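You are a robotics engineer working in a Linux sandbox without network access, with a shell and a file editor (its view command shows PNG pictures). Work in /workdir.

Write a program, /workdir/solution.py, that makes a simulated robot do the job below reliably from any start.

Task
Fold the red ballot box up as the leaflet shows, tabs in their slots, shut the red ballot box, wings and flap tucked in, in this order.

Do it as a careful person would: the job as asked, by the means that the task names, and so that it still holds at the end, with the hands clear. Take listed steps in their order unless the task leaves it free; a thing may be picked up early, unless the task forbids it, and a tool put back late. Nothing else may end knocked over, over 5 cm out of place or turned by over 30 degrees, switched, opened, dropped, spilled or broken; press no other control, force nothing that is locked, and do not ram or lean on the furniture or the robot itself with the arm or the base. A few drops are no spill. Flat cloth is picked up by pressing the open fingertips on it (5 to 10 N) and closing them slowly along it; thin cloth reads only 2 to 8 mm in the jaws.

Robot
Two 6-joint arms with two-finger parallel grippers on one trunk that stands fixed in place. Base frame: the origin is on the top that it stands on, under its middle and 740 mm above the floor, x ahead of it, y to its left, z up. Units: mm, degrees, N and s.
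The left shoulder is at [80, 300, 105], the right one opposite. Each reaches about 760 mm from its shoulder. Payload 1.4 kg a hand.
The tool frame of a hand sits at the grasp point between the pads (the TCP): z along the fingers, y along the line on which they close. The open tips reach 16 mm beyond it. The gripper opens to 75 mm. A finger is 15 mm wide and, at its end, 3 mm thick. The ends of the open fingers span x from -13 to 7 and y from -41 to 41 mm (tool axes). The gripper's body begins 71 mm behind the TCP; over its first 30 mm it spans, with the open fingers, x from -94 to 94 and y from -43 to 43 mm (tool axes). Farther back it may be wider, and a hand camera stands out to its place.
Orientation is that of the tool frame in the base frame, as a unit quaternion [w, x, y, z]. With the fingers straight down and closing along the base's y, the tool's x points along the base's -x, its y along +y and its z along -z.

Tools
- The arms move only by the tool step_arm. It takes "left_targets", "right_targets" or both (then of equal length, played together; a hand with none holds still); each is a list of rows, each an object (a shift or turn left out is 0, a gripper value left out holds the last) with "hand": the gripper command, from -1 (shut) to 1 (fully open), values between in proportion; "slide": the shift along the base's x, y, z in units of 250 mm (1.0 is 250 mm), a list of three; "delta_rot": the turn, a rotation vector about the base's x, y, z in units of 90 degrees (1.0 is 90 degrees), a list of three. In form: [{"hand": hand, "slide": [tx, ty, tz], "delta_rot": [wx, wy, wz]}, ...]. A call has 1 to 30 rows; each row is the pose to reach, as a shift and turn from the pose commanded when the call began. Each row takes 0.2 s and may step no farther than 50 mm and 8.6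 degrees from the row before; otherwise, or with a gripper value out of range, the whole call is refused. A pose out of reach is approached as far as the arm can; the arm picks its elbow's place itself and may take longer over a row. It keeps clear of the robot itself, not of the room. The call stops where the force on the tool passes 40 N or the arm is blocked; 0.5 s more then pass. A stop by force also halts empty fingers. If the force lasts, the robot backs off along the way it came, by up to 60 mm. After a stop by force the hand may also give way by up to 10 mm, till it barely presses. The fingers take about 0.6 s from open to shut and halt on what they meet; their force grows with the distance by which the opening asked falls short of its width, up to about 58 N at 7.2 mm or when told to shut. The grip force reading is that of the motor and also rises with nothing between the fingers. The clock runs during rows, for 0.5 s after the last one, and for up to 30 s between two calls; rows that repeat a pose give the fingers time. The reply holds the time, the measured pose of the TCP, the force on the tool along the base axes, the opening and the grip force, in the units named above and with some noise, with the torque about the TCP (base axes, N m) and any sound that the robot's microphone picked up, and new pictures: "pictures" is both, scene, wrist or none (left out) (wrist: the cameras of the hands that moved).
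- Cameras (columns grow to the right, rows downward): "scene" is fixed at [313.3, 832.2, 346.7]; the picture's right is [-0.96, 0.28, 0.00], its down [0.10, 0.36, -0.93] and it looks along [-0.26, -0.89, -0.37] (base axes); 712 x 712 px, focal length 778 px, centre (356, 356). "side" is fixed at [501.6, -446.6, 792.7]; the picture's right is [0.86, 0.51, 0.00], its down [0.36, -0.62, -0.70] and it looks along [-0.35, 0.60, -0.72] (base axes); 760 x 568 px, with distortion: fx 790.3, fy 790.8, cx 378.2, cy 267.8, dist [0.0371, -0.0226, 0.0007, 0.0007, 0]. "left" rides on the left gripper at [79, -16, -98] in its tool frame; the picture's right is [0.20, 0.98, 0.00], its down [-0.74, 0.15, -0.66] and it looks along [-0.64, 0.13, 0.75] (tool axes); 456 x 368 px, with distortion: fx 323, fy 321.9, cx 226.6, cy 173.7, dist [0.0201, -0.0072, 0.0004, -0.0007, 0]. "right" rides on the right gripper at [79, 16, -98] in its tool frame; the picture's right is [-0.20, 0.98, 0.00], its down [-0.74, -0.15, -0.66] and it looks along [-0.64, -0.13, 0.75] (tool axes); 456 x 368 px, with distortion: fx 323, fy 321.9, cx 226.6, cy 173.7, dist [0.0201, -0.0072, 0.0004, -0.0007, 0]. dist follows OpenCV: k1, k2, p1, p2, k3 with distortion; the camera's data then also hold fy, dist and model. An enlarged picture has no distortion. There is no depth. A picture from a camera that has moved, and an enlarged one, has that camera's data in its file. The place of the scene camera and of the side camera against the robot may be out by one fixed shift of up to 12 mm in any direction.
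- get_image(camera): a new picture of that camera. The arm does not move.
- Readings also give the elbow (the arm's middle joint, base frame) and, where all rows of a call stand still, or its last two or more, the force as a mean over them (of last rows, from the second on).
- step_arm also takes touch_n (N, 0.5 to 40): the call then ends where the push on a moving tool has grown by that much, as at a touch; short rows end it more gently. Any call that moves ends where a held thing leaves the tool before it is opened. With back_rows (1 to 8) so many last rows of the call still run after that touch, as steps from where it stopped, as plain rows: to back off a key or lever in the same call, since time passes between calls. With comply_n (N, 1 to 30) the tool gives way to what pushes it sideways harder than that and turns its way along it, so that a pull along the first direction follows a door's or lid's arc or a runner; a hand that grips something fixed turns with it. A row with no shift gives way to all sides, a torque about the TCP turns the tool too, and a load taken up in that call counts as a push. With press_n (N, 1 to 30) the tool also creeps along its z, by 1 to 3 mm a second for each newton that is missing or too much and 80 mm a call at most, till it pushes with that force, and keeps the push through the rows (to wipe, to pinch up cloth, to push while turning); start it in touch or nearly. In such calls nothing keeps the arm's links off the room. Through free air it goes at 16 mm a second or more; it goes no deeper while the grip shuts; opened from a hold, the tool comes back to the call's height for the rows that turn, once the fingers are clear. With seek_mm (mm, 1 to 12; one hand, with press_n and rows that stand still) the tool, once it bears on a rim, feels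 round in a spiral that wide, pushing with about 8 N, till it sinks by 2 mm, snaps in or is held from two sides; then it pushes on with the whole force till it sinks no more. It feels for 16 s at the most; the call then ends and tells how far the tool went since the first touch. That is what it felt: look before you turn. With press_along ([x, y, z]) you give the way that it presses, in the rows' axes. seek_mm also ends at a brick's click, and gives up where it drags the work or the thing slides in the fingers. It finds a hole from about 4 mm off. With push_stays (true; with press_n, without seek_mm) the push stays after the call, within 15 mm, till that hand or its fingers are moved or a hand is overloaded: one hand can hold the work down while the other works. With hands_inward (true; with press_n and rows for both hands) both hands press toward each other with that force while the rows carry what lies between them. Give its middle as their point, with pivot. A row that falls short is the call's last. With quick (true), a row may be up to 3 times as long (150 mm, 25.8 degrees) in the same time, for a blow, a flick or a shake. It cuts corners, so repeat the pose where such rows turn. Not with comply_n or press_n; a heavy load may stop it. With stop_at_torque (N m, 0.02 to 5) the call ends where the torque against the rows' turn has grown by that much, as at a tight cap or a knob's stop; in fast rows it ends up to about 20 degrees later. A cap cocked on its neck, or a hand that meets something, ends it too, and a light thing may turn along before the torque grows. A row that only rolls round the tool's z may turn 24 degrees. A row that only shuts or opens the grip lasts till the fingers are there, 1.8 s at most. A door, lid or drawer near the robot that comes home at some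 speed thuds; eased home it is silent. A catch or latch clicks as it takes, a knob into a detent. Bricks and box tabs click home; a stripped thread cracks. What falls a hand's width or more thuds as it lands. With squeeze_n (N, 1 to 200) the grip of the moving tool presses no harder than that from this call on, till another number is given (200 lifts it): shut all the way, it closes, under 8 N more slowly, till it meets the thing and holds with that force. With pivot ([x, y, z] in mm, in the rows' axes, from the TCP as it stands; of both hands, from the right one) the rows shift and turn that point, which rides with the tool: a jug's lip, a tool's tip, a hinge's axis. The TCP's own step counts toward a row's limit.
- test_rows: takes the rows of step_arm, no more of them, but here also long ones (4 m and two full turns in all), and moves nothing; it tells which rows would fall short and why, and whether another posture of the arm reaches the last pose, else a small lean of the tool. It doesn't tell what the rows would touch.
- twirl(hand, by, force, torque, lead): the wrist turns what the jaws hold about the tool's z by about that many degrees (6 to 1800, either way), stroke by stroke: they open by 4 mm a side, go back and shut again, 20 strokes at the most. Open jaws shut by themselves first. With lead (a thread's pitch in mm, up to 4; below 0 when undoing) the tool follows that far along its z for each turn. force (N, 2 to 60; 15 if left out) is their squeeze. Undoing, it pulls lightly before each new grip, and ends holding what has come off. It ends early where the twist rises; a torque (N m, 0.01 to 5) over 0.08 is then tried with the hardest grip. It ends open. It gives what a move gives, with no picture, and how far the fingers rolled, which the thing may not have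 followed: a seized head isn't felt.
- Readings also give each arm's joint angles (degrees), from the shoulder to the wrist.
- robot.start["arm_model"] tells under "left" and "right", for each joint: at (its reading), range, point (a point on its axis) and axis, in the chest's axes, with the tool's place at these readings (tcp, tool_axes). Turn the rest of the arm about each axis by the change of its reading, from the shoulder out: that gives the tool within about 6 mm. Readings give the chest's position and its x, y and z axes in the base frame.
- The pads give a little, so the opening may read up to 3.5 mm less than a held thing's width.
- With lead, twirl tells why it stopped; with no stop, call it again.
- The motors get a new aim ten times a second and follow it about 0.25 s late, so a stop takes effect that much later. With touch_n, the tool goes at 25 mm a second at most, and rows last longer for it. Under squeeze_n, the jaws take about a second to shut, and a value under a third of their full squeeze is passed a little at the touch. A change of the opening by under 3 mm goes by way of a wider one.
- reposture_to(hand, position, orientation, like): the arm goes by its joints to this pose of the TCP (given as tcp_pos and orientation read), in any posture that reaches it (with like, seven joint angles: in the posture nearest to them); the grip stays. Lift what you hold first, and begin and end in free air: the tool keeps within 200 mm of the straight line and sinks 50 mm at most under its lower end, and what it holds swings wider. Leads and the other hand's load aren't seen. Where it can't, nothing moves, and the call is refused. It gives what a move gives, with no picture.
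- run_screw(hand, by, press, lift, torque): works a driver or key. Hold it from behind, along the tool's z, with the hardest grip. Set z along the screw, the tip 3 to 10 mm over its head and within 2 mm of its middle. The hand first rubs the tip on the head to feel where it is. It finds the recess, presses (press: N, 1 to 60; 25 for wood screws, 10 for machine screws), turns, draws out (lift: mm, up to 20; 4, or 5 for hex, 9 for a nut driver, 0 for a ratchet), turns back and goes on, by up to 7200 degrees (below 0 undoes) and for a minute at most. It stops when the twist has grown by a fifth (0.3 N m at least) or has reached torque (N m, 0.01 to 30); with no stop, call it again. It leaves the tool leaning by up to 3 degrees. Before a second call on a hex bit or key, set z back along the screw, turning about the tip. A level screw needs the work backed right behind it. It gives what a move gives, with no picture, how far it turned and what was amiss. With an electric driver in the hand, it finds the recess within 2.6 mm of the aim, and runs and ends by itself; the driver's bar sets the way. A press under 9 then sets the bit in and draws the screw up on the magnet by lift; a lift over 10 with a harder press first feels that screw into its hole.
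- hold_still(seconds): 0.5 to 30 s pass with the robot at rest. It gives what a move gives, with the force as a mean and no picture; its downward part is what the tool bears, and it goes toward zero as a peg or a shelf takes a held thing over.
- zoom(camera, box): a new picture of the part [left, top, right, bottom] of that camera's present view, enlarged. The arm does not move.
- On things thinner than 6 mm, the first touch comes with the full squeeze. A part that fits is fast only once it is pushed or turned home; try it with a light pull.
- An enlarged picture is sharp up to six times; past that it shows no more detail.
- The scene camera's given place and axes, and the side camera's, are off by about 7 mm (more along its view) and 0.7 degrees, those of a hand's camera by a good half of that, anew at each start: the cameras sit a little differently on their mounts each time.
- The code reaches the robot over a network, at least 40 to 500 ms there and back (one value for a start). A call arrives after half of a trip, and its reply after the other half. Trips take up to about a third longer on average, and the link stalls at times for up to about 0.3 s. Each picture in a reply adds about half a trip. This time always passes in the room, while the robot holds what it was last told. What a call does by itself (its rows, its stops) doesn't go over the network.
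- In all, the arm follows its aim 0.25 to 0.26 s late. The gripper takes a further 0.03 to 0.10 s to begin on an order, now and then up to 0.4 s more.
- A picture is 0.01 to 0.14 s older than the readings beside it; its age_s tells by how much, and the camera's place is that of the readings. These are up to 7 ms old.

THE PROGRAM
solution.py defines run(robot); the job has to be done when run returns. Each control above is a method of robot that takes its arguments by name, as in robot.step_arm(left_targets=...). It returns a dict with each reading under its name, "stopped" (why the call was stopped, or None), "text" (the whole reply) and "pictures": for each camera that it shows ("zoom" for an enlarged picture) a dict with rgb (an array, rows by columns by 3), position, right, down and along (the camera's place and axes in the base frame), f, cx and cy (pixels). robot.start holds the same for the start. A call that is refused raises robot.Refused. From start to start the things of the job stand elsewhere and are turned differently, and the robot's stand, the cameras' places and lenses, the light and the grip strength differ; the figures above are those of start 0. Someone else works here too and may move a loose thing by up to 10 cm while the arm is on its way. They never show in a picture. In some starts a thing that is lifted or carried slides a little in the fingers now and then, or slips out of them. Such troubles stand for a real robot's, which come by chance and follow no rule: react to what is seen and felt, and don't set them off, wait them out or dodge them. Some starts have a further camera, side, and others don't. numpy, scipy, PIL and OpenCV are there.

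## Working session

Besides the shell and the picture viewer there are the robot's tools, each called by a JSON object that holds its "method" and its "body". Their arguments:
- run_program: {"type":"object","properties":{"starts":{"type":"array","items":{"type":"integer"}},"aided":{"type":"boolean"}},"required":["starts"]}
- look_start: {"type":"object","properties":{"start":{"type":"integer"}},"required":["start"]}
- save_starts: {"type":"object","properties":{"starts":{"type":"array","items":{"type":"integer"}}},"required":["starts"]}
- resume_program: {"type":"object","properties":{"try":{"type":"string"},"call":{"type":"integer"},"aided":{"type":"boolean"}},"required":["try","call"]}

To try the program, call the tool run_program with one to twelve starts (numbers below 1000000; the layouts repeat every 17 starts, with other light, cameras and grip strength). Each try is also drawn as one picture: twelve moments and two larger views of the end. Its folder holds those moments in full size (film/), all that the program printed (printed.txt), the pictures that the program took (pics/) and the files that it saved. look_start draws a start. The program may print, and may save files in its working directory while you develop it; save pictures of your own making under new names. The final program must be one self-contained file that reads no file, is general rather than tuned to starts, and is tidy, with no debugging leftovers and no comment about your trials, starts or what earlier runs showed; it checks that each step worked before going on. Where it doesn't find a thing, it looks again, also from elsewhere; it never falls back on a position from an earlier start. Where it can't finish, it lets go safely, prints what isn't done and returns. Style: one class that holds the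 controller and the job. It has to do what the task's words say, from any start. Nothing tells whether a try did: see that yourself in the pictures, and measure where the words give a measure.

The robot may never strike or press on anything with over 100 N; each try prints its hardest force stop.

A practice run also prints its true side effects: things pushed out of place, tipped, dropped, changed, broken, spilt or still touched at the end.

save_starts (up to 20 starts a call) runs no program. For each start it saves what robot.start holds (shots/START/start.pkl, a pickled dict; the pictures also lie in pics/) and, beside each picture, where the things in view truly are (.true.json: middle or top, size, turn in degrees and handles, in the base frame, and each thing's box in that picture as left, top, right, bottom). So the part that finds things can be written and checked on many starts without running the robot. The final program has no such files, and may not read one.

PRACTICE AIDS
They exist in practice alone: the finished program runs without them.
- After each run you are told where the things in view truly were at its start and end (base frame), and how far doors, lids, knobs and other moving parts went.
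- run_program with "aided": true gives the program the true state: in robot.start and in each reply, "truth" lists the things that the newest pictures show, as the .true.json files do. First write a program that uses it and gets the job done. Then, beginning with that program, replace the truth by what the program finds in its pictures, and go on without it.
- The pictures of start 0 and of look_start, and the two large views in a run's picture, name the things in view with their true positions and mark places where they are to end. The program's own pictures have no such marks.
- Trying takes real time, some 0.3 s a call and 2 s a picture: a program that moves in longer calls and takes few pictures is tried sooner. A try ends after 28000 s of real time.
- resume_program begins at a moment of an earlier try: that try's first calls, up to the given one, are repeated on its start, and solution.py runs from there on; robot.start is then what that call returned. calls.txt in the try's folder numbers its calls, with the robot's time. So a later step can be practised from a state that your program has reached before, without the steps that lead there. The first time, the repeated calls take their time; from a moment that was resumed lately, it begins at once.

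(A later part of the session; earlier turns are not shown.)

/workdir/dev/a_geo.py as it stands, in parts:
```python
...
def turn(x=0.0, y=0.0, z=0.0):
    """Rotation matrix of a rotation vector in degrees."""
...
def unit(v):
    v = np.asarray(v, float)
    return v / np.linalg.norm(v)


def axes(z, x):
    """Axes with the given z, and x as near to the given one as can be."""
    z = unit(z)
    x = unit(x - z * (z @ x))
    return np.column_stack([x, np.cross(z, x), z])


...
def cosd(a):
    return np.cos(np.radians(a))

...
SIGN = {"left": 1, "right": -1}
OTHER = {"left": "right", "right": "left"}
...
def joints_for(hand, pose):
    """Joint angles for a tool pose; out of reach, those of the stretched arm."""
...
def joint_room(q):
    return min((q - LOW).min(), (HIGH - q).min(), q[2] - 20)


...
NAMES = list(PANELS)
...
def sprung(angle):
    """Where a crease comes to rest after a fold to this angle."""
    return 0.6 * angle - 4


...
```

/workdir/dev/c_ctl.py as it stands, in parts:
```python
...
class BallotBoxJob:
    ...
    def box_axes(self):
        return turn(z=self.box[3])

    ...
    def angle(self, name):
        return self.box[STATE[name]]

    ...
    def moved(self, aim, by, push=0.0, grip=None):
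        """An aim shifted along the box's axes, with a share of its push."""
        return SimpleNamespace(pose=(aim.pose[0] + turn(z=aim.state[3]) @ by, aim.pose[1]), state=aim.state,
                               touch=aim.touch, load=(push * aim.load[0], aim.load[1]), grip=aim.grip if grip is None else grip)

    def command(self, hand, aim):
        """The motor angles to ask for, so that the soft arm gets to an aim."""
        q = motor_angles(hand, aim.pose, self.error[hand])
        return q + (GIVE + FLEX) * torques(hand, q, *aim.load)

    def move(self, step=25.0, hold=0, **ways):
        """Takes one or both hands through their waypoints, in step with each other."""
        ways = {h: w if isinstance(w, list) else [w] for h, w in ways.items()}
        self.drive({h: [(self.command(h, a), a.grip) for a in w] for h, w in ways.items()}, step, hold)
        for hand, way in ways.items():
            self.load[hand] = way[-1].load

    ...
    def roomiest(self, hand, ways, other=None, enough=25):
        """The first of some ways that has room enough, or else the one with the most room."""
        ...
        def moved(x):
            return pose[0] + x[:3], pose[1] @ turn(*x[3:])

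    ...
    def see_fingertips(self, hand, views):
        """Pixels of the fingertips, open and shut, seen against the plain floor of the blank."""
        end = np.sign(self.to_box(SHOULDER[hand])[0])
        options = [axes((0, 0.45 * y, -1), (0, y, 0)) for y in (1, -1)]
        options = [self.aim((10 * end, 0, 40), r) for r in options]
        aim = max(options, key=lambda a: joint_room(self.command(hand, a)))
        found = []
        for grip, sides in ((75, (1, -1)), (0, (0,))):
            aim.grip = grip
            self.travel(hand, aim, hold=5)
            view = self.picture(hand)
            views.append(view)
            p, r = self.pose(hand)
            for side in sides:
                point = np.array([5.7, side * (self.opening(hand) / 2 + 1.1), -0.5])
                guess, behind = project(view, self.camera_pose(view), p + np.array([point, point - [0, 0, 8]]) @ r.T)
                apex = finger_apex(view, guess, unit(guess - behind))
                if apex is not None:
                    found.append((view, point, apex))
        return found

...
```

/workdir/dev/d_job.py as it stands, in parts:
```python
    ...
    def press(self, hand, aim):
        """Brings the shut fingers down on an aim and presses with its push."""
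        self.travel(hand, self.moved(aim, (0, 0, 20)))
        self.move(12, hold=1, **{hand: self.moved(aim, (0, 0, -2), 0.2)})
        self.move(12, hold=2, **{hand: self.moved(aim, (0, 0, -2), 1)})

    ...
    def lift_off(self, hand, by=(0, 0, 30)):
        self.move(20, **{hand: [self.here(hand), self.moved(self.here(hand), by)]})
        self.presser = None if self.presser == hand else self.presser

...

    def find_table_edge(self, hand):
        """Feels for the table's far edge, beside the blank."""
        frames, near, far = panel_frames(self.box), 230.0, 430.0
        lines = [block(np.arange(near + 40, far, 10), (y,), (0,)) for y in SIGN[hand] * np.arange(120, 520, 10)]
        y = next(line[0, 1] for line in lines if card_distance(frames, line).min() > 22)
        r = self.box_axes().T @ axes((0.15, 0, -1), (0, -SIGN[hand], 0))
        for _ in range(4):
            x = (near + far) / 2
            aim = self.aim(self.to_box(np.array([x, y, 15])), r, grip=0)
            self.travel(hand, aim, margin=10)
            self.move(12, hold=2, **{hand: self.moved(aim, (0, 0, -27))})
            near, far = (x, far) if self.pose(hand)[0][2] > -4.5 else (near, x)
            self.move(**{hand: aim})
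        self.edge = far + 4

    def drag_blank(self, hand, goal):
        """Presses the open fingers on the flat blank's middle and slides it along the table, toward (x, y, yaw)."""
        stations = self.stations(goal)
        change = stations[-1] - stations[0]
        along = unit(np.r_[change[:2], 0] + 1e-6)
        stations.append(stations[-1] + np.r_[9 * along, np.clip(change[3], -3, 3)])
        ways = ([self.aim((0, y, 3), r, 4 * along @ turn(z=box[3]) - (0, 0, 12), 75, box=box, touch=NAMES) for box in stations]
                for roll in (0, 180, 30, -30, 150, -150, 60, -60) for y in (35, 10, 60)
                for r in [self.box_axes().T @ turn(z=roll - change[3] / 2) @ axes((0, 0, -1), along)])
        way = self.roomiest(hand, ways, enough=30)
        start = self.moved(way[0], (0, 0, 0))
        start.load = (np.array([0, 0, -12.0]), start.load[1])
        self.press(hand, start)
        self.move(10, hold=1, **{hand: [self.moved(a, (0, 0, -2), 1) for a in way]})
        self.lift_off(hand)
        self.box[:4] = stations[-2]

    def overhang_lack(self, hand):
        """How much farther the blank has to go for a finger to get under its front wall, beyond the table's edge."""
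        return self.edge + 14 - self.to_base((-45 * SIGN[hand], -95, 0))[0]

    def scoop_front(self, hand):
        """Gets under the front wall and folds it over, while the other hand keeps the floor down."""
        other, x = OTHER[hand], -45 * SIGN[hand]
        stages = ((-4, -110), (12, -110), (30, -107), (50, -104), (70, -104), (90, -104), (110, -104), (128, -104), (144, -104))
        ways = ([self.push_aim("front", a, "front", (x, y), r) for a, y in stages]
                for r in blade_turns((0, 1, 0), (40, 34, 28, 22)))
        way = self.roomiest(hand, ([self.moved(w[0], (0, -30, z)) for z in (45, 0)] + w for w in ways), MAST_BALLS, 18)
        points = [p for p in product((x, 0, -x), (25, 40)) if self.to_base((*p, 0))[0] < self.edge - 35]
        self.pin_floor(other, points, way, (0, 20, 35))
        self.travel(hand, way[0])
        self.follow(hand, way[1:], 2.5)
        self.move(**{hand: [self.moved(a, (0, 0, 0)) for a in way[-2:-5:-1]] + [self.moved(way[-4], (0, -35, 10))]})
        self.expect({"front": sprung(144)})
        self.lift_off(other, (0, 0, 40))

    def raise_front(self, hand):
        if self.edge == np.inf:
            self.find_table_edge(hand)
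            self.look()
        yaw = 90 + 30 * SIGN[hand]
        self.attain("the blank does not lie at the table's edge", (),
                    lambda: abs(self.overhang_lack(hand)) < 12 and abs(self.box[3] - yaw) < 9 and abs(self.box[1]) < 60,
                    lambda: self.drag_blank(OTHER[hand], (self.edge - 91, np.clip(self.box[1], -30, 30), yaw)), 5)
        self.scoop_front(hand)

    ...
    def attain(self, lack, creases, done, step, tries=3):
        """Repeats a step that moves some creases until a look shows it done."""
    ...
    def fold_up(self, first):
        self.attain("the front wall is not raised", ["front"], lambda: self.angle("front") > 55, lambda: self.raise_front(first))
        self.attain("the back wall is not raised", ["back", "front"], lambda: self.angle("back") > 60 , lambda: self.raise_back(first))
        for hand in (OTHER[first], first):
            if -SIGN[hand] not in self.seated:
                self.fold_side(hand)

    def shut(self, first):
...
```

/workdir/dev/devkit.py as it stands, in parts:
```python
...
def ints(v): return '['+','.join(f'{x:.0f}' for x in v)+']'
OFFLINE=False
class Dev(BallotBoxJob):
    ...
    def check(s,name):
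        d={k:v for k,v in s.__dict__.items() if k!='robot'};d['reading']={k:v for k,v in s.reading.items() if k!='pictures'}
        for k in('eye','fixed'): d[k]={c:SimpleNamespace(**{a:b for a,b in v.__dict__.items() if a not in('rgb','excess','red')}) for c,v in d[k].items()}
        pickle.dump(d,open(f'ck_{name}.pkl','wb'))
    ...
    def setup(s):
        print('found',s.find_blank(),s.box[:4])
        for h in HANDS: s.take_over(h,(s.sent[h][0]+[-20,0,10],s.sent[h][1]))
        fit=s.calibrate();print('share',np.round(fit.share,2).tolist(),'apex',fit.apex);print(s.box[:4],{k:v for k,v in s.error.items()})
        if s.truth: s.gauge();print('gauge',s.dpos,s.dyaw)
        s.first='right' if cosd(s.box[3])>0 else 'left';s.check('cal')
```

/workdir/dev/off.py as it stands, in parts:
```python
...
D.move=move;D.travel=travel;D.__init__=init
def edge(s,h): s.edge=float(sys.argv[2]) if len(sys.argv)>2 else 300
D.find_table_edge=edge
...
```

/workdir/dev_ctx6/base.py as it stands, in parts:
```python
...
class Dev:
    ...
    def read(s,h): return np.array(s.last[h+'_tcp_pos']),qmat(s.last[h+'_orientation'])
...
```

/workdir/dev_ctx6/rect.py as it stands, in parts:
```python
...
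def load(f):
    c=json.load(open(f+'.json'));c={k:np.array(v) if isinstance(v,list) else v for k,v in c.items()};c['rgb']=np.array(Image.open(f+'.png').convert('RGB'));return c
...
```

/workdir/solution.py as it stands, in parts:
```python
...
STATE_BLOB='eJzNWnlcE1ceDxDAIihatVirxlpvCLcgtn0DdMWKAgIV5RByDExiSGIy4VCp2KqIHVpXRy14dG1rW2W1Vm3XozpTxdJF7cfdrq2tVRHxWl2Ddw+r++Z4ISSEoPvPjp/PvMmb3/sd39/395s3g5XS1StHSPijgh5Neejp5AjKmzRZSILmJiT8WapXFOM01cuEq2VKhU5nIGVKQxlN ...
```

```bash
cd /workdir; python3 - <<'E'
s=open('dev/d_job.py').read()
s=s.replace("self.drag_blank(OTHER[hand], (self.edge - 91,","self.drag_blank((self.edge - 91,").replace("def drag_blank(self, hand, goal):","def drag_blank(self, goal):")
s=s.replace('''toward (x, y, yaw)."""
        stations = self.stations(goal)
''','''toward (x, y, yaw)."""
        hand, stations = "left" if self.box[1] > 0 else "right", self.stations(goal)
''')
open('dev/d_job.py','w').write(s)
E
./mk 014_start11 cal; (for n in 0 14 5; do echo == $n; python3 dev/off.py $n 2>&1| cut -c1-150 | grep -v ^STEP; done > /tmp/o1 &  for n in 15 9 12; do echo == $n; python3 dev/off.py $n 370 2>&1| cut -c1-150 | grep -v ^STEP; done > /tmp/o2; wait); cat /tmp/o1 /tmp/o2 | grep -v 'q \[34,-0\|q \[33,0\|q \[21,[01],\|q \[34,0\|q \[33,-0\|q \[49,16\|q \[69,-30\|q \[77,-11'
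cat > dev/exp.py <<'E'
def run(robot):
    s=Dev(robot);print('WALL',time.time()%10000)
    try:
        if not STATE_BLOB: s.setup()
        if OFFLINE: s.first='right' if cosd(s.box[3])>0 else 'left'
        first=s.first
        s.attain("the front wall is not raised", ["front"], lambda: s.angle("front") > 55, lambda: s.raise_front(first),2)
        s.check('front')
        print('DONE t',s.reading['t'],'real',round(time.time()-s.t0))
    except Unfinished as e: print('UNFINISHED',e,'t',s.reading['t'],'real',round(time.time()-s.t0))
E
./mk
```

```text
/workdir/runs/014_start11/ck_cal.pkl call 50
== 0
Trouble: the left hand has no room to work.
Trouble: the left hand has no room to work.
Trouble: the left hand has no room to work.
Trouble: the left hand has no room to work.
Trouble: the left hand has no room to work.
Trouble: the blank does not lie at the table's edge.
Trouble: the left hand has no room to work.
Trouble: the left hand has no room to work.
Trouble: the left hand has no room to work.
Trouble: the left hand has no room to work.
Trouble: the left hand has no room to work.
Trouble: the blank does not lie at the table's edge.
Trouble: the left hand has no room to work.
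Trouble: the left hand has no room to work.
Trouble: the left hand has no room to work.
Trouble: the left hand has no room to work.
Trouble: the left hand has no room to work.
Trouble: the blank does not lie at the table's edge.
UNFINISHED the front wall is not raised t 122.89999999999999 real 24
== 14
DONE t 682.5999999999991 real 15
== 5
DONE t 679.5999999999992 real 15
== 15
 plan right [99,153,28,8,41,38] z [0,0,-100] x [12,99,0] q [43,24,104,50,97,85] 0.1s
DONE t 672.9999999999992 real 14
== 9
 plan right [18,117,231,194,27,34] z [34,60,-72] x [-94,22,-26] q [39,42,75,57,47,-11] 0.2s
DONE t 672.5999999999992 real 16
== 12
 plan left [18,117,231,194,27,34] z [-34,60,-72] x [94,22,-26] q [39,42,75,57,47,-11] 0.2s
DONE t 683.3999999999992 real 15
```

{"method": "run_program", "body": {"starts": [0,3,12], "aided": true}}

```text
start 0: the program ran to its end; ended at 166 s after 116 calls; force stops 0; side effects: none; picture: runs/054_start0/film.png
truly, at the start (base frame, mm): red ballot box middle [216.0, 196.0, 2.0], turned 118.0 degrees; red ballot box front wall middle [293.0, 237.0, 2.0], turned to 0.0 degrees (shut 90.0, open 0.0); red ballot box right front ear middle [236.0, 342.0, 2.0], turned to -0.0 degrees (shut 90.0, open 0.0); red ballot box left front ear middle [349.0, 131.0, 2.0], turned to -0.0 degrees (shut 90.0, open 0.0); red ballot box right outer wall middle [154.0, 310.0, 2.0], turned to -0.0 degrees (shut 90.0, open 0.0); red ballot box left outer wall middle [277.0, 81.0, 2.0], turned to -0.0 degrees (shut 90.0, open 0.0); red ballot box right wall top middle [138.0, 341.0, 2.0], turned to 0.0 degrees (shut 90.0, open 0.0); red ballot box left wall top middle [293.0, 50.0, 2.0], turned to 0.0 degrees (shut 90.0, open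 0.0); red ballot box right inner wall middle [122.0, 371.0, 2.0], turned to 0.0 degrees (shut 90.0, open 0.0); red ballot box left inner wall middle [310.0, 20.0, 2.0], turned to 0.0 degrees (shut 90.0, open 0.0); red ballot box back wall middle [138.0, 154.0, 2.0], turned to -0.0 degrees (shut 90.0, open 0.0); red ballot box right back ear middle [83.0, 260.0, 2.0], turned to -0.0 degrees (shut 90.0, open 0.0); red ballot box left back ear middle [196.0, 49.0, 2.0], turned to 0.0 degrees (shut 90.0, open 0.0); red ballot box lid middle [61.0, 113.0, 2.0], turned to -0.0 degrees (shut 90.0, open 0.0); red ballot box right lid wing middle [10.0, 210.0, 2.0], turned to 0.0 degrees (shut 90.0, open 0.0); red ballot box left lid wing middle [114.0, 16.0, 2.0], turned to 0.0 degrees (shut 90.0, open 0.0)
truly, at the end (base frame, mm): red ballot box middle [216.0, 196.0, 2.0], turned 118.0 degrees; red ballot box back wall middle [138.0, 154.0, 2.0], turned to -0.0 degrees (shut 90.0, open 0.0); red ballot box lid middle [61.0, 113.0, 2.0], turned to -0.0 degrees (shut 90.0, open 0.0); red ballot box left back ear middle [196.0, 49.0, 2.0], turned to 0.0 degrees (shut 90.0, open 0.0); red ballot box right back ear middle [83.0, 260.0, 2.0], turned to -0.0 degrees (shut 90.0, open 0.0); red ballot box left lid wing middle [114.0, 16.0, 2.0], turned to 0.0 degrees (shut 90.0, open 0.0); red ballot box right lid wing middle [10.0, 210.0, 2.0], turned to 0.0 degrees (shut 90.0, open 0.0); red ballot box left outer wall middle [277.0, 81.0, 2.0], turned to -0.0 degrees (shut 90.0, open 0.0); red ballot box left wall top middle [293.0, 50.0, 2.0], turned to 0.0 degrees (shut 90.0, open 0.0); red ballot box right outer wall middle [154.0, 310.0, 2.0], turned to -0.0 degrees (shut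 90.0, open 0.0); red ballot box left inner wall middle [310.0, 20.0, 2.0], turned to 0.0 degrees (shut 90.0, open 0.0); red ballot box tuck flap middle [-11.0, 74.0, 2.0], turned to -0.0 degrees (shut 90.0, open 0.0); red ballot box right wall top middle [138.0, 341.0, 2.0], turned to 0.0 degrees (shut 90.0, open 0.0); red ballot box front wall middle [293.0, 237.0, 2.0], turned to 0.0 degrees (shut 90.0, open 0.0); red ballot box right inner wall middle [122.0, 371.0, 2.0], turned to 0.0 degrees (shut 90.0, open 0.0); red ballot box right front ear middle [236.0, 342.0, 2.0], turned to -0.0 degrees (shut 90.0, open 0.0)
truly, parts that move: red ballot box front wall turns from 90 (shut) to 0 (open) degrees: 0 at the start, 0 to 0 on the way, 0 at the end; red ballot box right front ear turns from 90 (shut) to 0 (open) degrees: -0 at the start, -0 to -0 on the way, -0 at the end; red ballot box left front ear turns from 90 (shut) to 0 (open) degrees: -0 at the start, -0 to -0 on the way, -0 at the end; red ballot box right outer wall turns from 90 (shut) to 0 (open) degrees: -0 at the start, -0 to -0 on the way, -0 at the end; red ballot box left outer wall turns from 90 (shut) to 0 (open) degrees: -0 at the start, -0 to -0 on the way, -0 at the end; red ballot box right wall top turns from 90 (shut) to 0 (open) degrees: 0 at the start, 0 to 0 on the way, 0 at the end; red ballot box left wall top turns from 90 (shut) to 0 (open) degrees: 0 at the start, 0 to 0 on the way, 0 at the end; red ballot box right inner wall turns from 90 (shut) to 0 (open) degrees: 0 at the start, 0 to 0 on the way, 0 at the end
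WALL 7562.648266077042
found 1.1003696918487549 [216. 208.   0. 120.]
share [0.93, 0.91, 0.84, 0.83, 0.96, 0.77, 0.83, 0.82, 0.86, 0.93, 0.97, 0.86, 0.91, 0.91, 0.97, 0.81, 0.94, 0.96, 0.97, 0.95, 0.97, 0.89] apex [ 2.5 -1.1 -0.9 -1.  -0.2  0.3  0.6 -1.   1.1  0.4  0.4  1. ]
[213.1 198.5   0.  118.3] {'left': array([ 5.3,  3. , -0.9, -0.1, -1.3, -0. ,  0.3, -0.1,  0.4,  1.5,  1.6,  2.6,  0.5,  0.8,  0.3,  0.1, -0.6, -0.3]), 'right': array([ 2.7,  8. , -3.5,  0.3, -1.1,  0. ,  0.2, -0.4,  0.4,  0.8,  0.8,  0. , -0.8,  1.2,  3.9, -0. , -0.5,  1. ]), 'scene': array([ -5.2, -13.2,   3.9,  -0.4,   0. ,   0.8]), 'side': array([-1. ,  4.7, -3.2, -0.2, -0.2,  0.1])}
gauge [-2.8  2.4  0. ] 0.022256396640656817
STEP the front wall is not raised ['front'] t 104.8 real 138
look#68  [216,196,2] 118/0 
STEP the blank does not lie at the table's edge () t 133.5 real 174
Trouble: the left hand has no room to work.
look#72  [216,196,2] 118/0 
STEP the blank does not lie at the table's edge () t 133.5 real 181
Trouble: the left hand has no room to work.
look#76  [216,196,2] 118/0 
STEP the blank does not lie at the table's edge () t 133.5 real 188
Trouble: the left hand has no room to work.
look#80  [216,196,2] 118/0 
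STEP the blank does not lie at the table's edge () t 133.5 real 195
Trouble: the left hand has no room to work.
look#84  [216,196,2] 118/0 
STEP the blank does not lie at the table's edge () t 133.5 real 204
Trouble: the left hand has no room to work.
look#88  [216,196,2] 118/0 
Trouble: the blank does not lie at the table's edge.
look#92  [216,196,2] 118/0 
STEP the front wall is not raised ['front'] t 133.5 real 219
STEP the blank does not lie at the table's edge () t 133.5 real 219
Trouble: the left hand has no room to work.
look#96  [216,196,2] 118/0 
STEP the blank does not lie at the table's edge () t 133.5 real 227
Trouble: the left hand has no room to work.
look#100  [216,196,2] 118/0 
STEP the blank does not lie at the table's edge () t 133.5 real 235
Trouble: the left hand has no room to work.
look#104  [216,196,2] 118/0 
STEP the blank does not lie at the table's edge () t 133.5 real 243
Trouble: the left hand has no room to work.
look#108  [216,196,2] 118/0 
STEP the blank does not lie at the table's edge () t 133.5 real 252
Trouble: the left hand has no room to work.
look#112  [216,196,2] 118/0 
Trouble: the blank does not lie at the table's edge.
look#116  [216,196,2] 118/0 
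UNFINISHED the front wall is not raised t 133.5 real 269

start 3: the program ran to its end; ended at 51 s after 24 calls; force stops 0; side effects: none; picture: runs/054_start3/film.png
truly, at the start (base frame, mm): red ballot box middle [138.0, 46.0, 2.0], turned 86.0 degrees; red ballot box right front ear middle [233.0, 159.0, 2.0], turned to -0.0 degrees (shut 90.0, open 0.0); red ballot box right inner wall middle [152.0, 244.0, 2.0], turned to 0.0 degrees (shut 90.0, open 0.0); red ballot box right wall top middle [150.0, 210.0, 2.0], turned to 0.0 degrees (shut 90.0, open 0.0); red ballot box right outer wall middle [147.0, 175.0, 2.0], turned to -0.0 degrees (shut 90.0, open 0.0); red ballot box left front ear middle [216.0, -80.0, 2.0], turned to -0.0 degrees (shut 90.0, open 0.0); red ballot box front wall middle [226.0, 40.0, 2.0], turned to 0.0 degrees (shut 90.0, open 0.0); red ballot box left inner wall middle [124.0, -153.0, 2.0], turned to 0.0 degrees (shut 90.0, open 0.0); red ballot box left wall top middle [127.0, -119.0, 2.0], turned to 0.0 degrees (shut 90.0, open 0.0); red ballot box left outer wall middle [129.0, -84.0, 2.0], turned to -0.0 degrees (shut 90.0, open 0.0); red ballot box right back ear middle [60.0, 171.0, 2.0], turned to -0.0 degrees (shut 90.0, open 0.0); red ballot box left back ear middle [43.0, -68.0, 2.0], turned to 0.0 degrees (shut 90.0, open 0.0); red ballot box back wall middle [50.0, 52.0, 2.0], turned to -0.0 degrees (shut 90.0, open 0.0)
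truly, at the end (base frame, mm): red ballot box middle [138.0, 46.0, 2.0], turned 86.0 degrees; red ballot box back wall middle [50.0, 52.0, 2.0], turned to -0.0 degrees (shut 90.0, open 0.0); red ballot box front wall middle [226.0, 40.0, 2.0], turned to 0.0 degrees (shut 90.0, open 0.0); red ballot box right outer wall middle [147.0, 175.0, 2.0], turned to -0.0 degrees (shut 90.0, open 0.0); red ballot box right back ear middle [60.0, 171.0, 2.0], turned to -0.0 degrees (shut 90.0, open 0.0); red ballot box right front ear middle [233.0, 159.0, 2.0], turned to -0.0 degrees (shut 90.0, open 0.0); red ballot box right wall top middle [150.0, 210.0, 2.0], turned to 0.0 degrees (shut 90.0, open 0.0); red ballot box left outer wall middle [129.0, -84.0, 2.0], turned to -0.0 degrees (shut 90.0, open 0.0); red ballot box left back ear middle [43.0, -68.0, 2.0], turned to 0.0 degrees (shut 90.0, open 0.0); red ballot box lid middle [-37.0, 58.0, 2.0], turned to -0.0 degrees (shut 90.0, open 0.0); red ballot box left front ear middle [216.0, -80.0, 2.0], turned to -0.0 degrees (shut 90.0, open 0.0); red ballot box right inner wall middle [152.0, 244.0, 2.0], turned to 0.0 degrees (shut 90.0, open 0.0); red ballot box right lid wing middle [-29.0, 168.0, 2.0], turned to 0.0 degrees (shut 90.0, open 0.0); red ballot box left wall top middle [127.0, -119.0, 2.0], turned to 0.0 degrees (shut 90.0, open 0.0); red ballot box left lid wing middle [-44.0, -52.0, 2.0], turned to 0.0 degrees (shut 90.0, open 0.0); red ballot box left inner wall middle [124.0, -153.0, 2.0], turned to 0.0 degrees (shut 90.0, open 0.0)
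truly, parts that move: red ballot box right front ear turns from 90 (shut) to 0 (open) degrees: -0 at the start, -0 to -0 on the way, -0 at the end; red ballot box right inner wall turns from 90 (shut) to 0 (open) degrees: 0 at the start, 0 to 0 on the way, 0 at the end; red ballot box right wall top turns from 90 (shut) to 0 (open) degrees: 0 at the start, 0 to 0 on the way, 0 at the end; red ballot box right outer wall turns from 90 (shut) to 0 (open) degrees: -0 at the start, -0 to -0 on the way, -0 at the end; red ballot box left front ear turns from 90 (shut) to 0 (open) degrees: -0 at the start, -0 to -0 on the way, -0 at the end; red ballot box front wall turns from 90 (shut) to 0 (open) degrees: 0 at the start, 0 to 0 on the way, 0 at the end; red ballot box left inner wall turns from 90 (shut) to 0 (open) degrees: 0 at the start, 0 to 0 on the way, 0 at the end; red ballot box left wall top turns from 90 (shut) to 0 (open) degrees: 0 at the start, 0 to 0 on the way, 0 at the end
WALL 7563.181366205215
found 0.9627982378005981 [152.  60.   0.  87.]
TEXT 24 ["left hand out of reach, approached as far as the arm can: row 29 (row 29: the arm would meet the robot's body; short by 3.0 mm and 4.0 degrees)"]
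UNFINISHED a pose was out of reach t 50.8 real 69

start 12: the program ran to its end; ended at 262 s after 116 calls; force stops 0; side effects: none; picture: runs/054_start12/film.png
truly, at the start (base frame, mm): red ballot box middle [155.0, -46.0, 2.0], turned 103.0 degrees; red ballot box left front ear middle [267.0, -143.0, 2.0], turned to -0.0 degrees (shut 90.0, open 0.0); red ballot box left inner wall middle [201.0, -239.0, 2.0], turned to 0.0 degrees (shut 90.0, open 0.0); red ballot box left wall top middle [193.0, -206.0, 2.0], turned to 0.0 degrees (shut 90.0, open 0.0); red ballot box left outer wall middle [185.0, -172.0, 2.0], turned to -0.0 degrees (shut 90.0, open 0.0); red ballot box right front ear middle [212.0, 91.0, 2.0], turned to -0.0 degrees (shut 90.0, open 0.0); red ballot box front wall middle [241.0, -26.0, 2.0], turned to 0.0 degrees (shut 90.0, open 0.0); red ballot box right inner wall middle [110.0, 148.0, 2.0], turned to 0.0 degrees (shut 90.0, open 0.0); red ballot box left back ear middle [98.0, -182.0, 2.0], turned to 0.0 degrees (shut 90.0, open 0.0); red ballot box right wall top middle [118.0, 115.0, 2.0], turned to 0.0 degrees (shut 90.0, open 0.0); red ballot box right outer wall middle [126.0, 81.0, 2.0], turned to -0.0 degrees (shut 90.0, open 0.0); red ballot box back wall middle [69.0, -66.0, 2.0], turned to -0.0 degrees (shut 90.0, open 0.0); red ballot box left lid wing middle [10.0, -193.0, 2.0], turned to 0.0 degrees (shut 90.0, open 0.0); red ballot box right back ear middle [44.0, 52.0, 2.0], turned to -0.0 degrees (shut 90.0, open 0.0)
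truly, at the end (base frame, mm): red ballot box middle [218.0, -39.0, 2.0], turned 112.0 degrees; red ballot box left back ear middle [182.0, -183.0, 2.0], turned to 0.1 degrees (shut 90.0, open 0.0); red ballot box left outer wall middle [267.0, -160.0, 2.0], turned to 0.2 degrees (shut 90.0, open 0.0); red ballot box back wall middle [136.0, -72.0, 2.0], turned to 0.0 degrees (shut 90.0, open 0.0); red ballot box left lid wing middle [97.0, -207.0, 2.0], turned to 0.0 degrees (shut 90.0, open 0.0); red ballot box right front ear middle [231.0, 95.0, 31.0], turned to -0.7 degrees (shut 90.0, open 0.0); red ballot box left front ear middle [320.0, -127.0, 31.0], turned to -0.7 degrees (shut 90.0, open 0.0); red ballot box left wall top middle [280.0, -192.0, 2.0], turned to -0.1 degrees (shut 90.0, open 0.0); red ballot box right wall top middle [156.0, 114.0, 2.0], turned to -0.0 degrees (shut 90.0, open 0.0); red ballot box lid middle [56.0, -105.0, 2.0], turned to -0.1 degrees (shut 90.0, open 0.0); red ballot box right outer wall middle [169.0, 81.0, 2.0], turned to 0.1 degrees (shut 90.0, open 0.0); red ballot box left inner wall middle [292.0, -224.0, 2.0], turned to -0.0 degrees (shut 90.0, open 0.0); red ballot box front wall middle [275.0, -16.0, 32.0], turned to 79.9 degrees (shut 90.0, open 0.0); red ballot box right inner wall middle [144.0, 146.0, 2.0], turned to -0.0 degrees (shut 90.0, open 0.0); red ballot box right back ear middle [93.0, 40.0, 2.0], turned to 0.3 degrees (shut 90.0, open 0.0); red ballot box tuck flap middle [-21.0, -135.0, 2.0], turned to -0.0 degrees (shut 90.0, open 0.0)
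truly, parts that move: red ballot box left front ear turns from 90 (shut) to 0 (open) degrees: -0 at the start, -6.7 to -0 on the way, -0.7 at the end; red ballot box left inner wall turns from 90 (shut) to 0 (open) degrees: 0 at the start, 0 to 0 on the way, -0 at the end; red ballot box left wall top turns from 90 (shut) to 0 (open) degrees: 0 at the start, -0.1 to 0 on the way, -0.1 at the end; red ballot box left outer wall turns from 90 (shut) to 0 (open) degrees: -0 at the start, -0 to 1.8 on the way, 0.2 at the end; red ballot box right front ear turns from 90 (shut) to 0 (open) degrees: -0 at the start, -6.7 to -0 on the way, -0.7 at the end; red ballot box front wall turns from 90 (shut) to 0 (open) degrees: 0 at the start, 0 to 138.2 on the way, 79.9 at the end; red ballot box right inner wall turns from 90 (shut) to 0 (open) degrees: 0 at the start, 0 to 0 on the way, -0 at the end; red ballot box left back ear turns from 90 (shut) to 0 (open) degrees: 0 at the start, 0 to 0.1 on the way, 0.1 at the end
WALL 7563.954659700394
found 0.982042670249939 [152. -64.   0. 102.]
share [0.87, 0.97, 0.84, 0.88, 0.89, 0.64, 0.99, 0.88, 0.7, 0.95, 0.51, 0.98, 0.66, 0.62, 0.64, 0.89, 0.94, 0.8, 0.95, 0.93, 0.32, 0.32] apex [ 0.5 -0.9  0.3  0.2 -0.2  1.4  1.6  0.2 -3.  -1.1 -0.6  0.5]
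[146.2 -43.4   0.  102.9] {'left': array([-5. ,  2.3, -1.1,  0.1, -0.7, -0. ,  0.4, -0.3, -0. ,  0.1,  0. ,  1.7, -4.5,  1.3,  5.6,  0.5,  0.2, -0.1]), 'right': array([ 3.6,  0. ,  1.5,  0. ,  0. , -0. , -0.3, -1.2,  1.7,  1.7,  0.2,  4. , -0.3,  1.6,  4.2, -0.6,  0.1,  0.5]), 'scene': array([ 1.7, -7.5, 14.2,  0. , -0. ,  0.7]), 'side': array([-0.6,  5.8, -6. ,  0. ,  0.5, -0.4])}
gauge [-8.5  3.4  0. ] -0.31162533464042497
STEP the front wall is not raised ['front'] t 120.9 real 155
LIMIT 52 left [29,8,125,39,94,117]
LIMIT 53 left [29,5,122,45,94,117]
LIMIT 55 left [34,-1,135,39,94,123]
LIMIT 56 left [34,-4,131,46,94,123]
LIMIT 58 left [31,4,130,39,94,120]
LIMIT 59 left [31,1,126,45,94,120]
LIMIT 61 left [33,1,133,39,94,121]
LIMIT 62 left [33,-2,129,46,94,121]
look#69  [155,-46,2] 103/0 
STEP the blank does not lie at the table's edge () t 162.9 real 204
look#80  [205,-42,2] 109/0 
STEP the blank does not lie at the table's edge () t 186.6 real 239
look#90  [218,-39,2] 112/0 
  off[3,25,15]#108 L[-47,-24,32]f[-1,-9,3]g0 [218,-39,2] 112/0 F=138 fe+=-7 fe-=-7
look#116  [218,-39,2] 112/0 F=80
DONE t 259.6 real 352
```

```bash
cd /workdir; tail -3 runs/054_start3/calls.txt | cut -c1-300; ls runs/054_start3 runs/054_start3/film; ls runs/054_start3/pics | tail -3
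```

```text
22 43.5 s step_arm
23 43.7 s get_image
24 50.8 s step_arm
runs/054_start3:
calls.txt
film
film.png
pics
printed.txt
solution.py

runs/054_start3/film:
00_0s.png
01_0s.png
02_0s.png
03_10s.png
04_16s.png
05_22s.png
06_22s.png
07_31s.png
08_39s.png
09_51s.png
10_51s.png
11_51s.png
026_left.png
028_left.json
028_left.png
```

View /workdir/runs/054_start3/film.png

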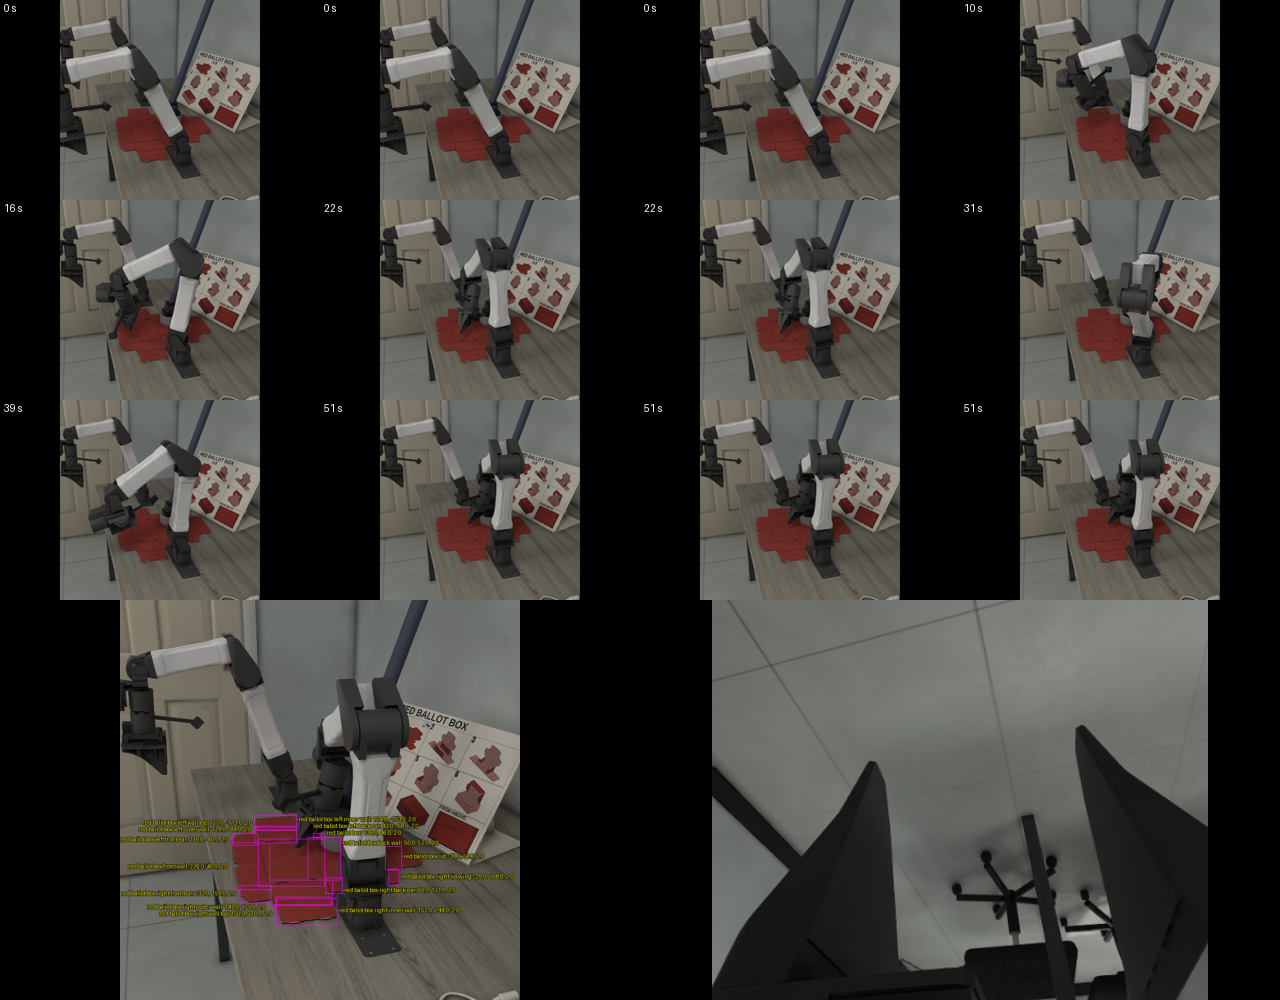

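```bash
cd /workdir; python3 - <<'E'
s=open('dev/c_ctl.py').read()
s=s.replace('''        options = [axes((0, 0.45 * y, -1), (0, y, 0)) for y in (1, -1)]
        options = [self.aim((10 * end, 0, 40), r) for r in options]
        aim = max(options, key=lambda a: joint_room(self.command(hand, a)))
''','''        aim = self.roomiest(hand, ([self.aim((10 * end, y, 42), axes((0, 0.45 * side, -1), (0, side, 0)), grip=75)]
                                   for y in (0, -20) for side in (-1, 1)), enough=35)[0]
''')
open('dev/c_ctl.py','w').write(s)
s=open('dev/d_job.py').read()
a=s.index('    def drag_blank');b=s.index('    def overhang_lack')
s=s[:a]+'''    def drag_ways(self, stations):
        change = stations[-1] - stations[0]
        along, point = unit(np.r_[change[:2], 0] + 1e-6), [(0, 30), (0, -20), (-45, 0), (45, 0)]
        for lean, roll, (x, y) in product((0, 20, -20), (0, 180, 30, -30, 150, -150, 60, -60, 120, -120), point):
            r = self.box_axes().T @ turn(z=roll - change[3] / 2) @ axes((0, 0, -1), along) @ turn(y=lean)
            yield [self.aim((x, y, 3 + 6 * abs(r[2, 0])), r, 4 * along @ turn(z=box[3]) - (0, 0, 15), 75, box=box, touch=NAMES)
                   for box in stations]

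    def drag_blank(self, goal):
        """Presses the open fingers on the flat blank's middle and slides it along the table, toward (x, y, yaw)."""
        shift, yaw = np.subtract(goal[:2], self.box[:2]), goal[2] - self.box[3]
        far = np.linalg.norm(shift) + 1e-6
        stations = self.stations((*self.box[:2] + shift * min(1.08 + 9 / far, 150 / far), self.box[3] + np.clip(1.7 * yaw, -45, 45)))
        hand = "left" if 0 < self.box[1] < 150 or self.box[1] < -150 else "right"
        way = self.roomiest(hand, self.drag_ways(stations), enough=25)
        start = self.moved(way[0], (0, 0, 0))
        start.load = (np.array([0, 0, -15.0]), start.load[1])
        self.press(hand, start)
        self.move(10, hold=1, **{hand: [self.moved(a, (0, 0, -2), 1) for a in way]})
        self.lift_off(hand)
        self.box[[0, 1, 3]] += *shift * min(1, 130 / far), np.clip(yaw, -25, 25)

'''+s[b:]
s=s.replace("r = self.box_axes().T @ axes((0.15, 0, -1), (0, -SIGN[hand], 0))","r = self.box_axes().T @ axes((0.15, 0, -1), (0, SIGN[hand] * np.sign(300 - abs(y)), 0))")
s=s.replace("(110, -104), (128, -104), (144, -104))","(110, -104), (126, -104), (138, -104))").replace('sprung(144)','sprung(138)')
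open('dev/d_job.py','w').write(s)
E
cat > dev/exp.py <<'E'
def run(robot):
    s=Dev(robot)
    try:
        if not STATE_BLOB: s.setup()
        if OFFLINE: s.first='right' if cosd(s.box[3])>0 else 'left'
        s.fold_up(s.first);s.shut(s.first);print('DONE t',s.reading['t'],'real',round(time.time()-s.t0))
    except Unfinished as e: print('UNFINISHED',e,'t',s.reading['t'],'real',round(time.time()-s.t0))
    if not OFFLINE: print('\n'*60)
E
./mk 014_start11 cal; (for n in 0 14 5; do echo == $n; python3 dev/off.py $n 2>&1| cut -c1-150 | grep -v ^STEP; done > /tmp/o1 &  for n in 15 9 0; do echo == $n; python3 dev/off.py $n 370 2>&1| cut -c1-150 | grep -v ^STEP; done > /tmp/o2; wait); cat /tmp/o1 /tmp/o2 | grep -v 'q \[34,-0\|q \[33,0\|q \[21,[01],\|q \[34,0\|q \[33,-0\|q \[49,16\|q \[69,-30\|q \[77,-11' | uniq | head -30
cat > /tmp/r4.py <<'E'
exec(open('/tmp/lib.py').read())
s.error={k:0*v for k,v in s.error.items()}
for y in(120,200,280,360,440,500):
  print(y,[[ints(joints_for('left',(np.array([x,y,5.]),axes((.15,0,-1),(0,sg,0))))[[3,5]]) for x in(245,330,420)] for sg in(1,-1)])
E
python3 /tmp/r4.py
```

```text
/workdir/runs/014_start11/ck_cal.pkl call 50
== 0
DONE t 711.899999999999 real 22
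== 14
DONE t 681.5999999999992 real 17
== 5
DONE t 681.9999999999992 real 18
== 15
DONE t 672.5999999999992 real 17
== 9
 plan right [18,117,232,194,27,34] z [34,60,-72] x [-94,22,-26] q [39,42,74,59,46,-12] 0.2s
DONE t 674.3999999999993 real 17
== 0
DONE t 702.099999999999 real 20
120 [['[46,-35]', '[46,-48]', '[52,-56]'], ['[45,130]', '[43,119]', '[47,112]']]
200 [['[45,-48]', '[43,-60]', '[47,-67]'], ['[47,109]', '[42,103]', '[45,99]']]
280 [['[47,-68]', '[42,-75]', '[45,-79]'], ['[47,81]', '[42,84]', '[44,86]']]
360 [['[48,-96]', '[42,-94]', '[44,-93]'], ['[46,57]', '[42,67]', '[46,73]']]
440 [['[46,-121]', '[42,-111]', '[45,-106]'], ['[45,41]', '[45,53]', '[49,61]']]
500 [['[45,-134]', '[44,-122]', '[48,-115]'], ['[46,33]', '[48,45]', '[53,54]']]
```

```bash
cd /workdir; python3 - <<'E'
s=open('dev/d_job.py').read()
s=s.replace("(0, SIGN[hand] * np.sign(300 - abs(y)), 0))","(0, SIGN[hand], 0))")
s=s.replace('''    def find_table_edge(self, hand):
        """Feels for the table's far edge, beside the blank."""
''','''    def find_table_edge(self):
        """Feels for the table's far edge, beside the blank."""
        hand = "right" if self.box[1] > 0 else "left"
''').replace("self.find_table_edge(hand)","self.find_table_edge()").replace("np.arange(120, 520, 10)","np.arange(120, 400, 10)")
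open('dev/d_job.py','w').write(s)
E
sed -i 's/def edge(s,h)/def edge(s)/' dev/off.py; sed -i "s/print('\\\\n'\*60)/print('.\\\\n'*70)/" dev/exp.py; tail -1 dev/exp.py; ./mk
```

```text
    if not OFFLINE: print('.\n'*70)
```

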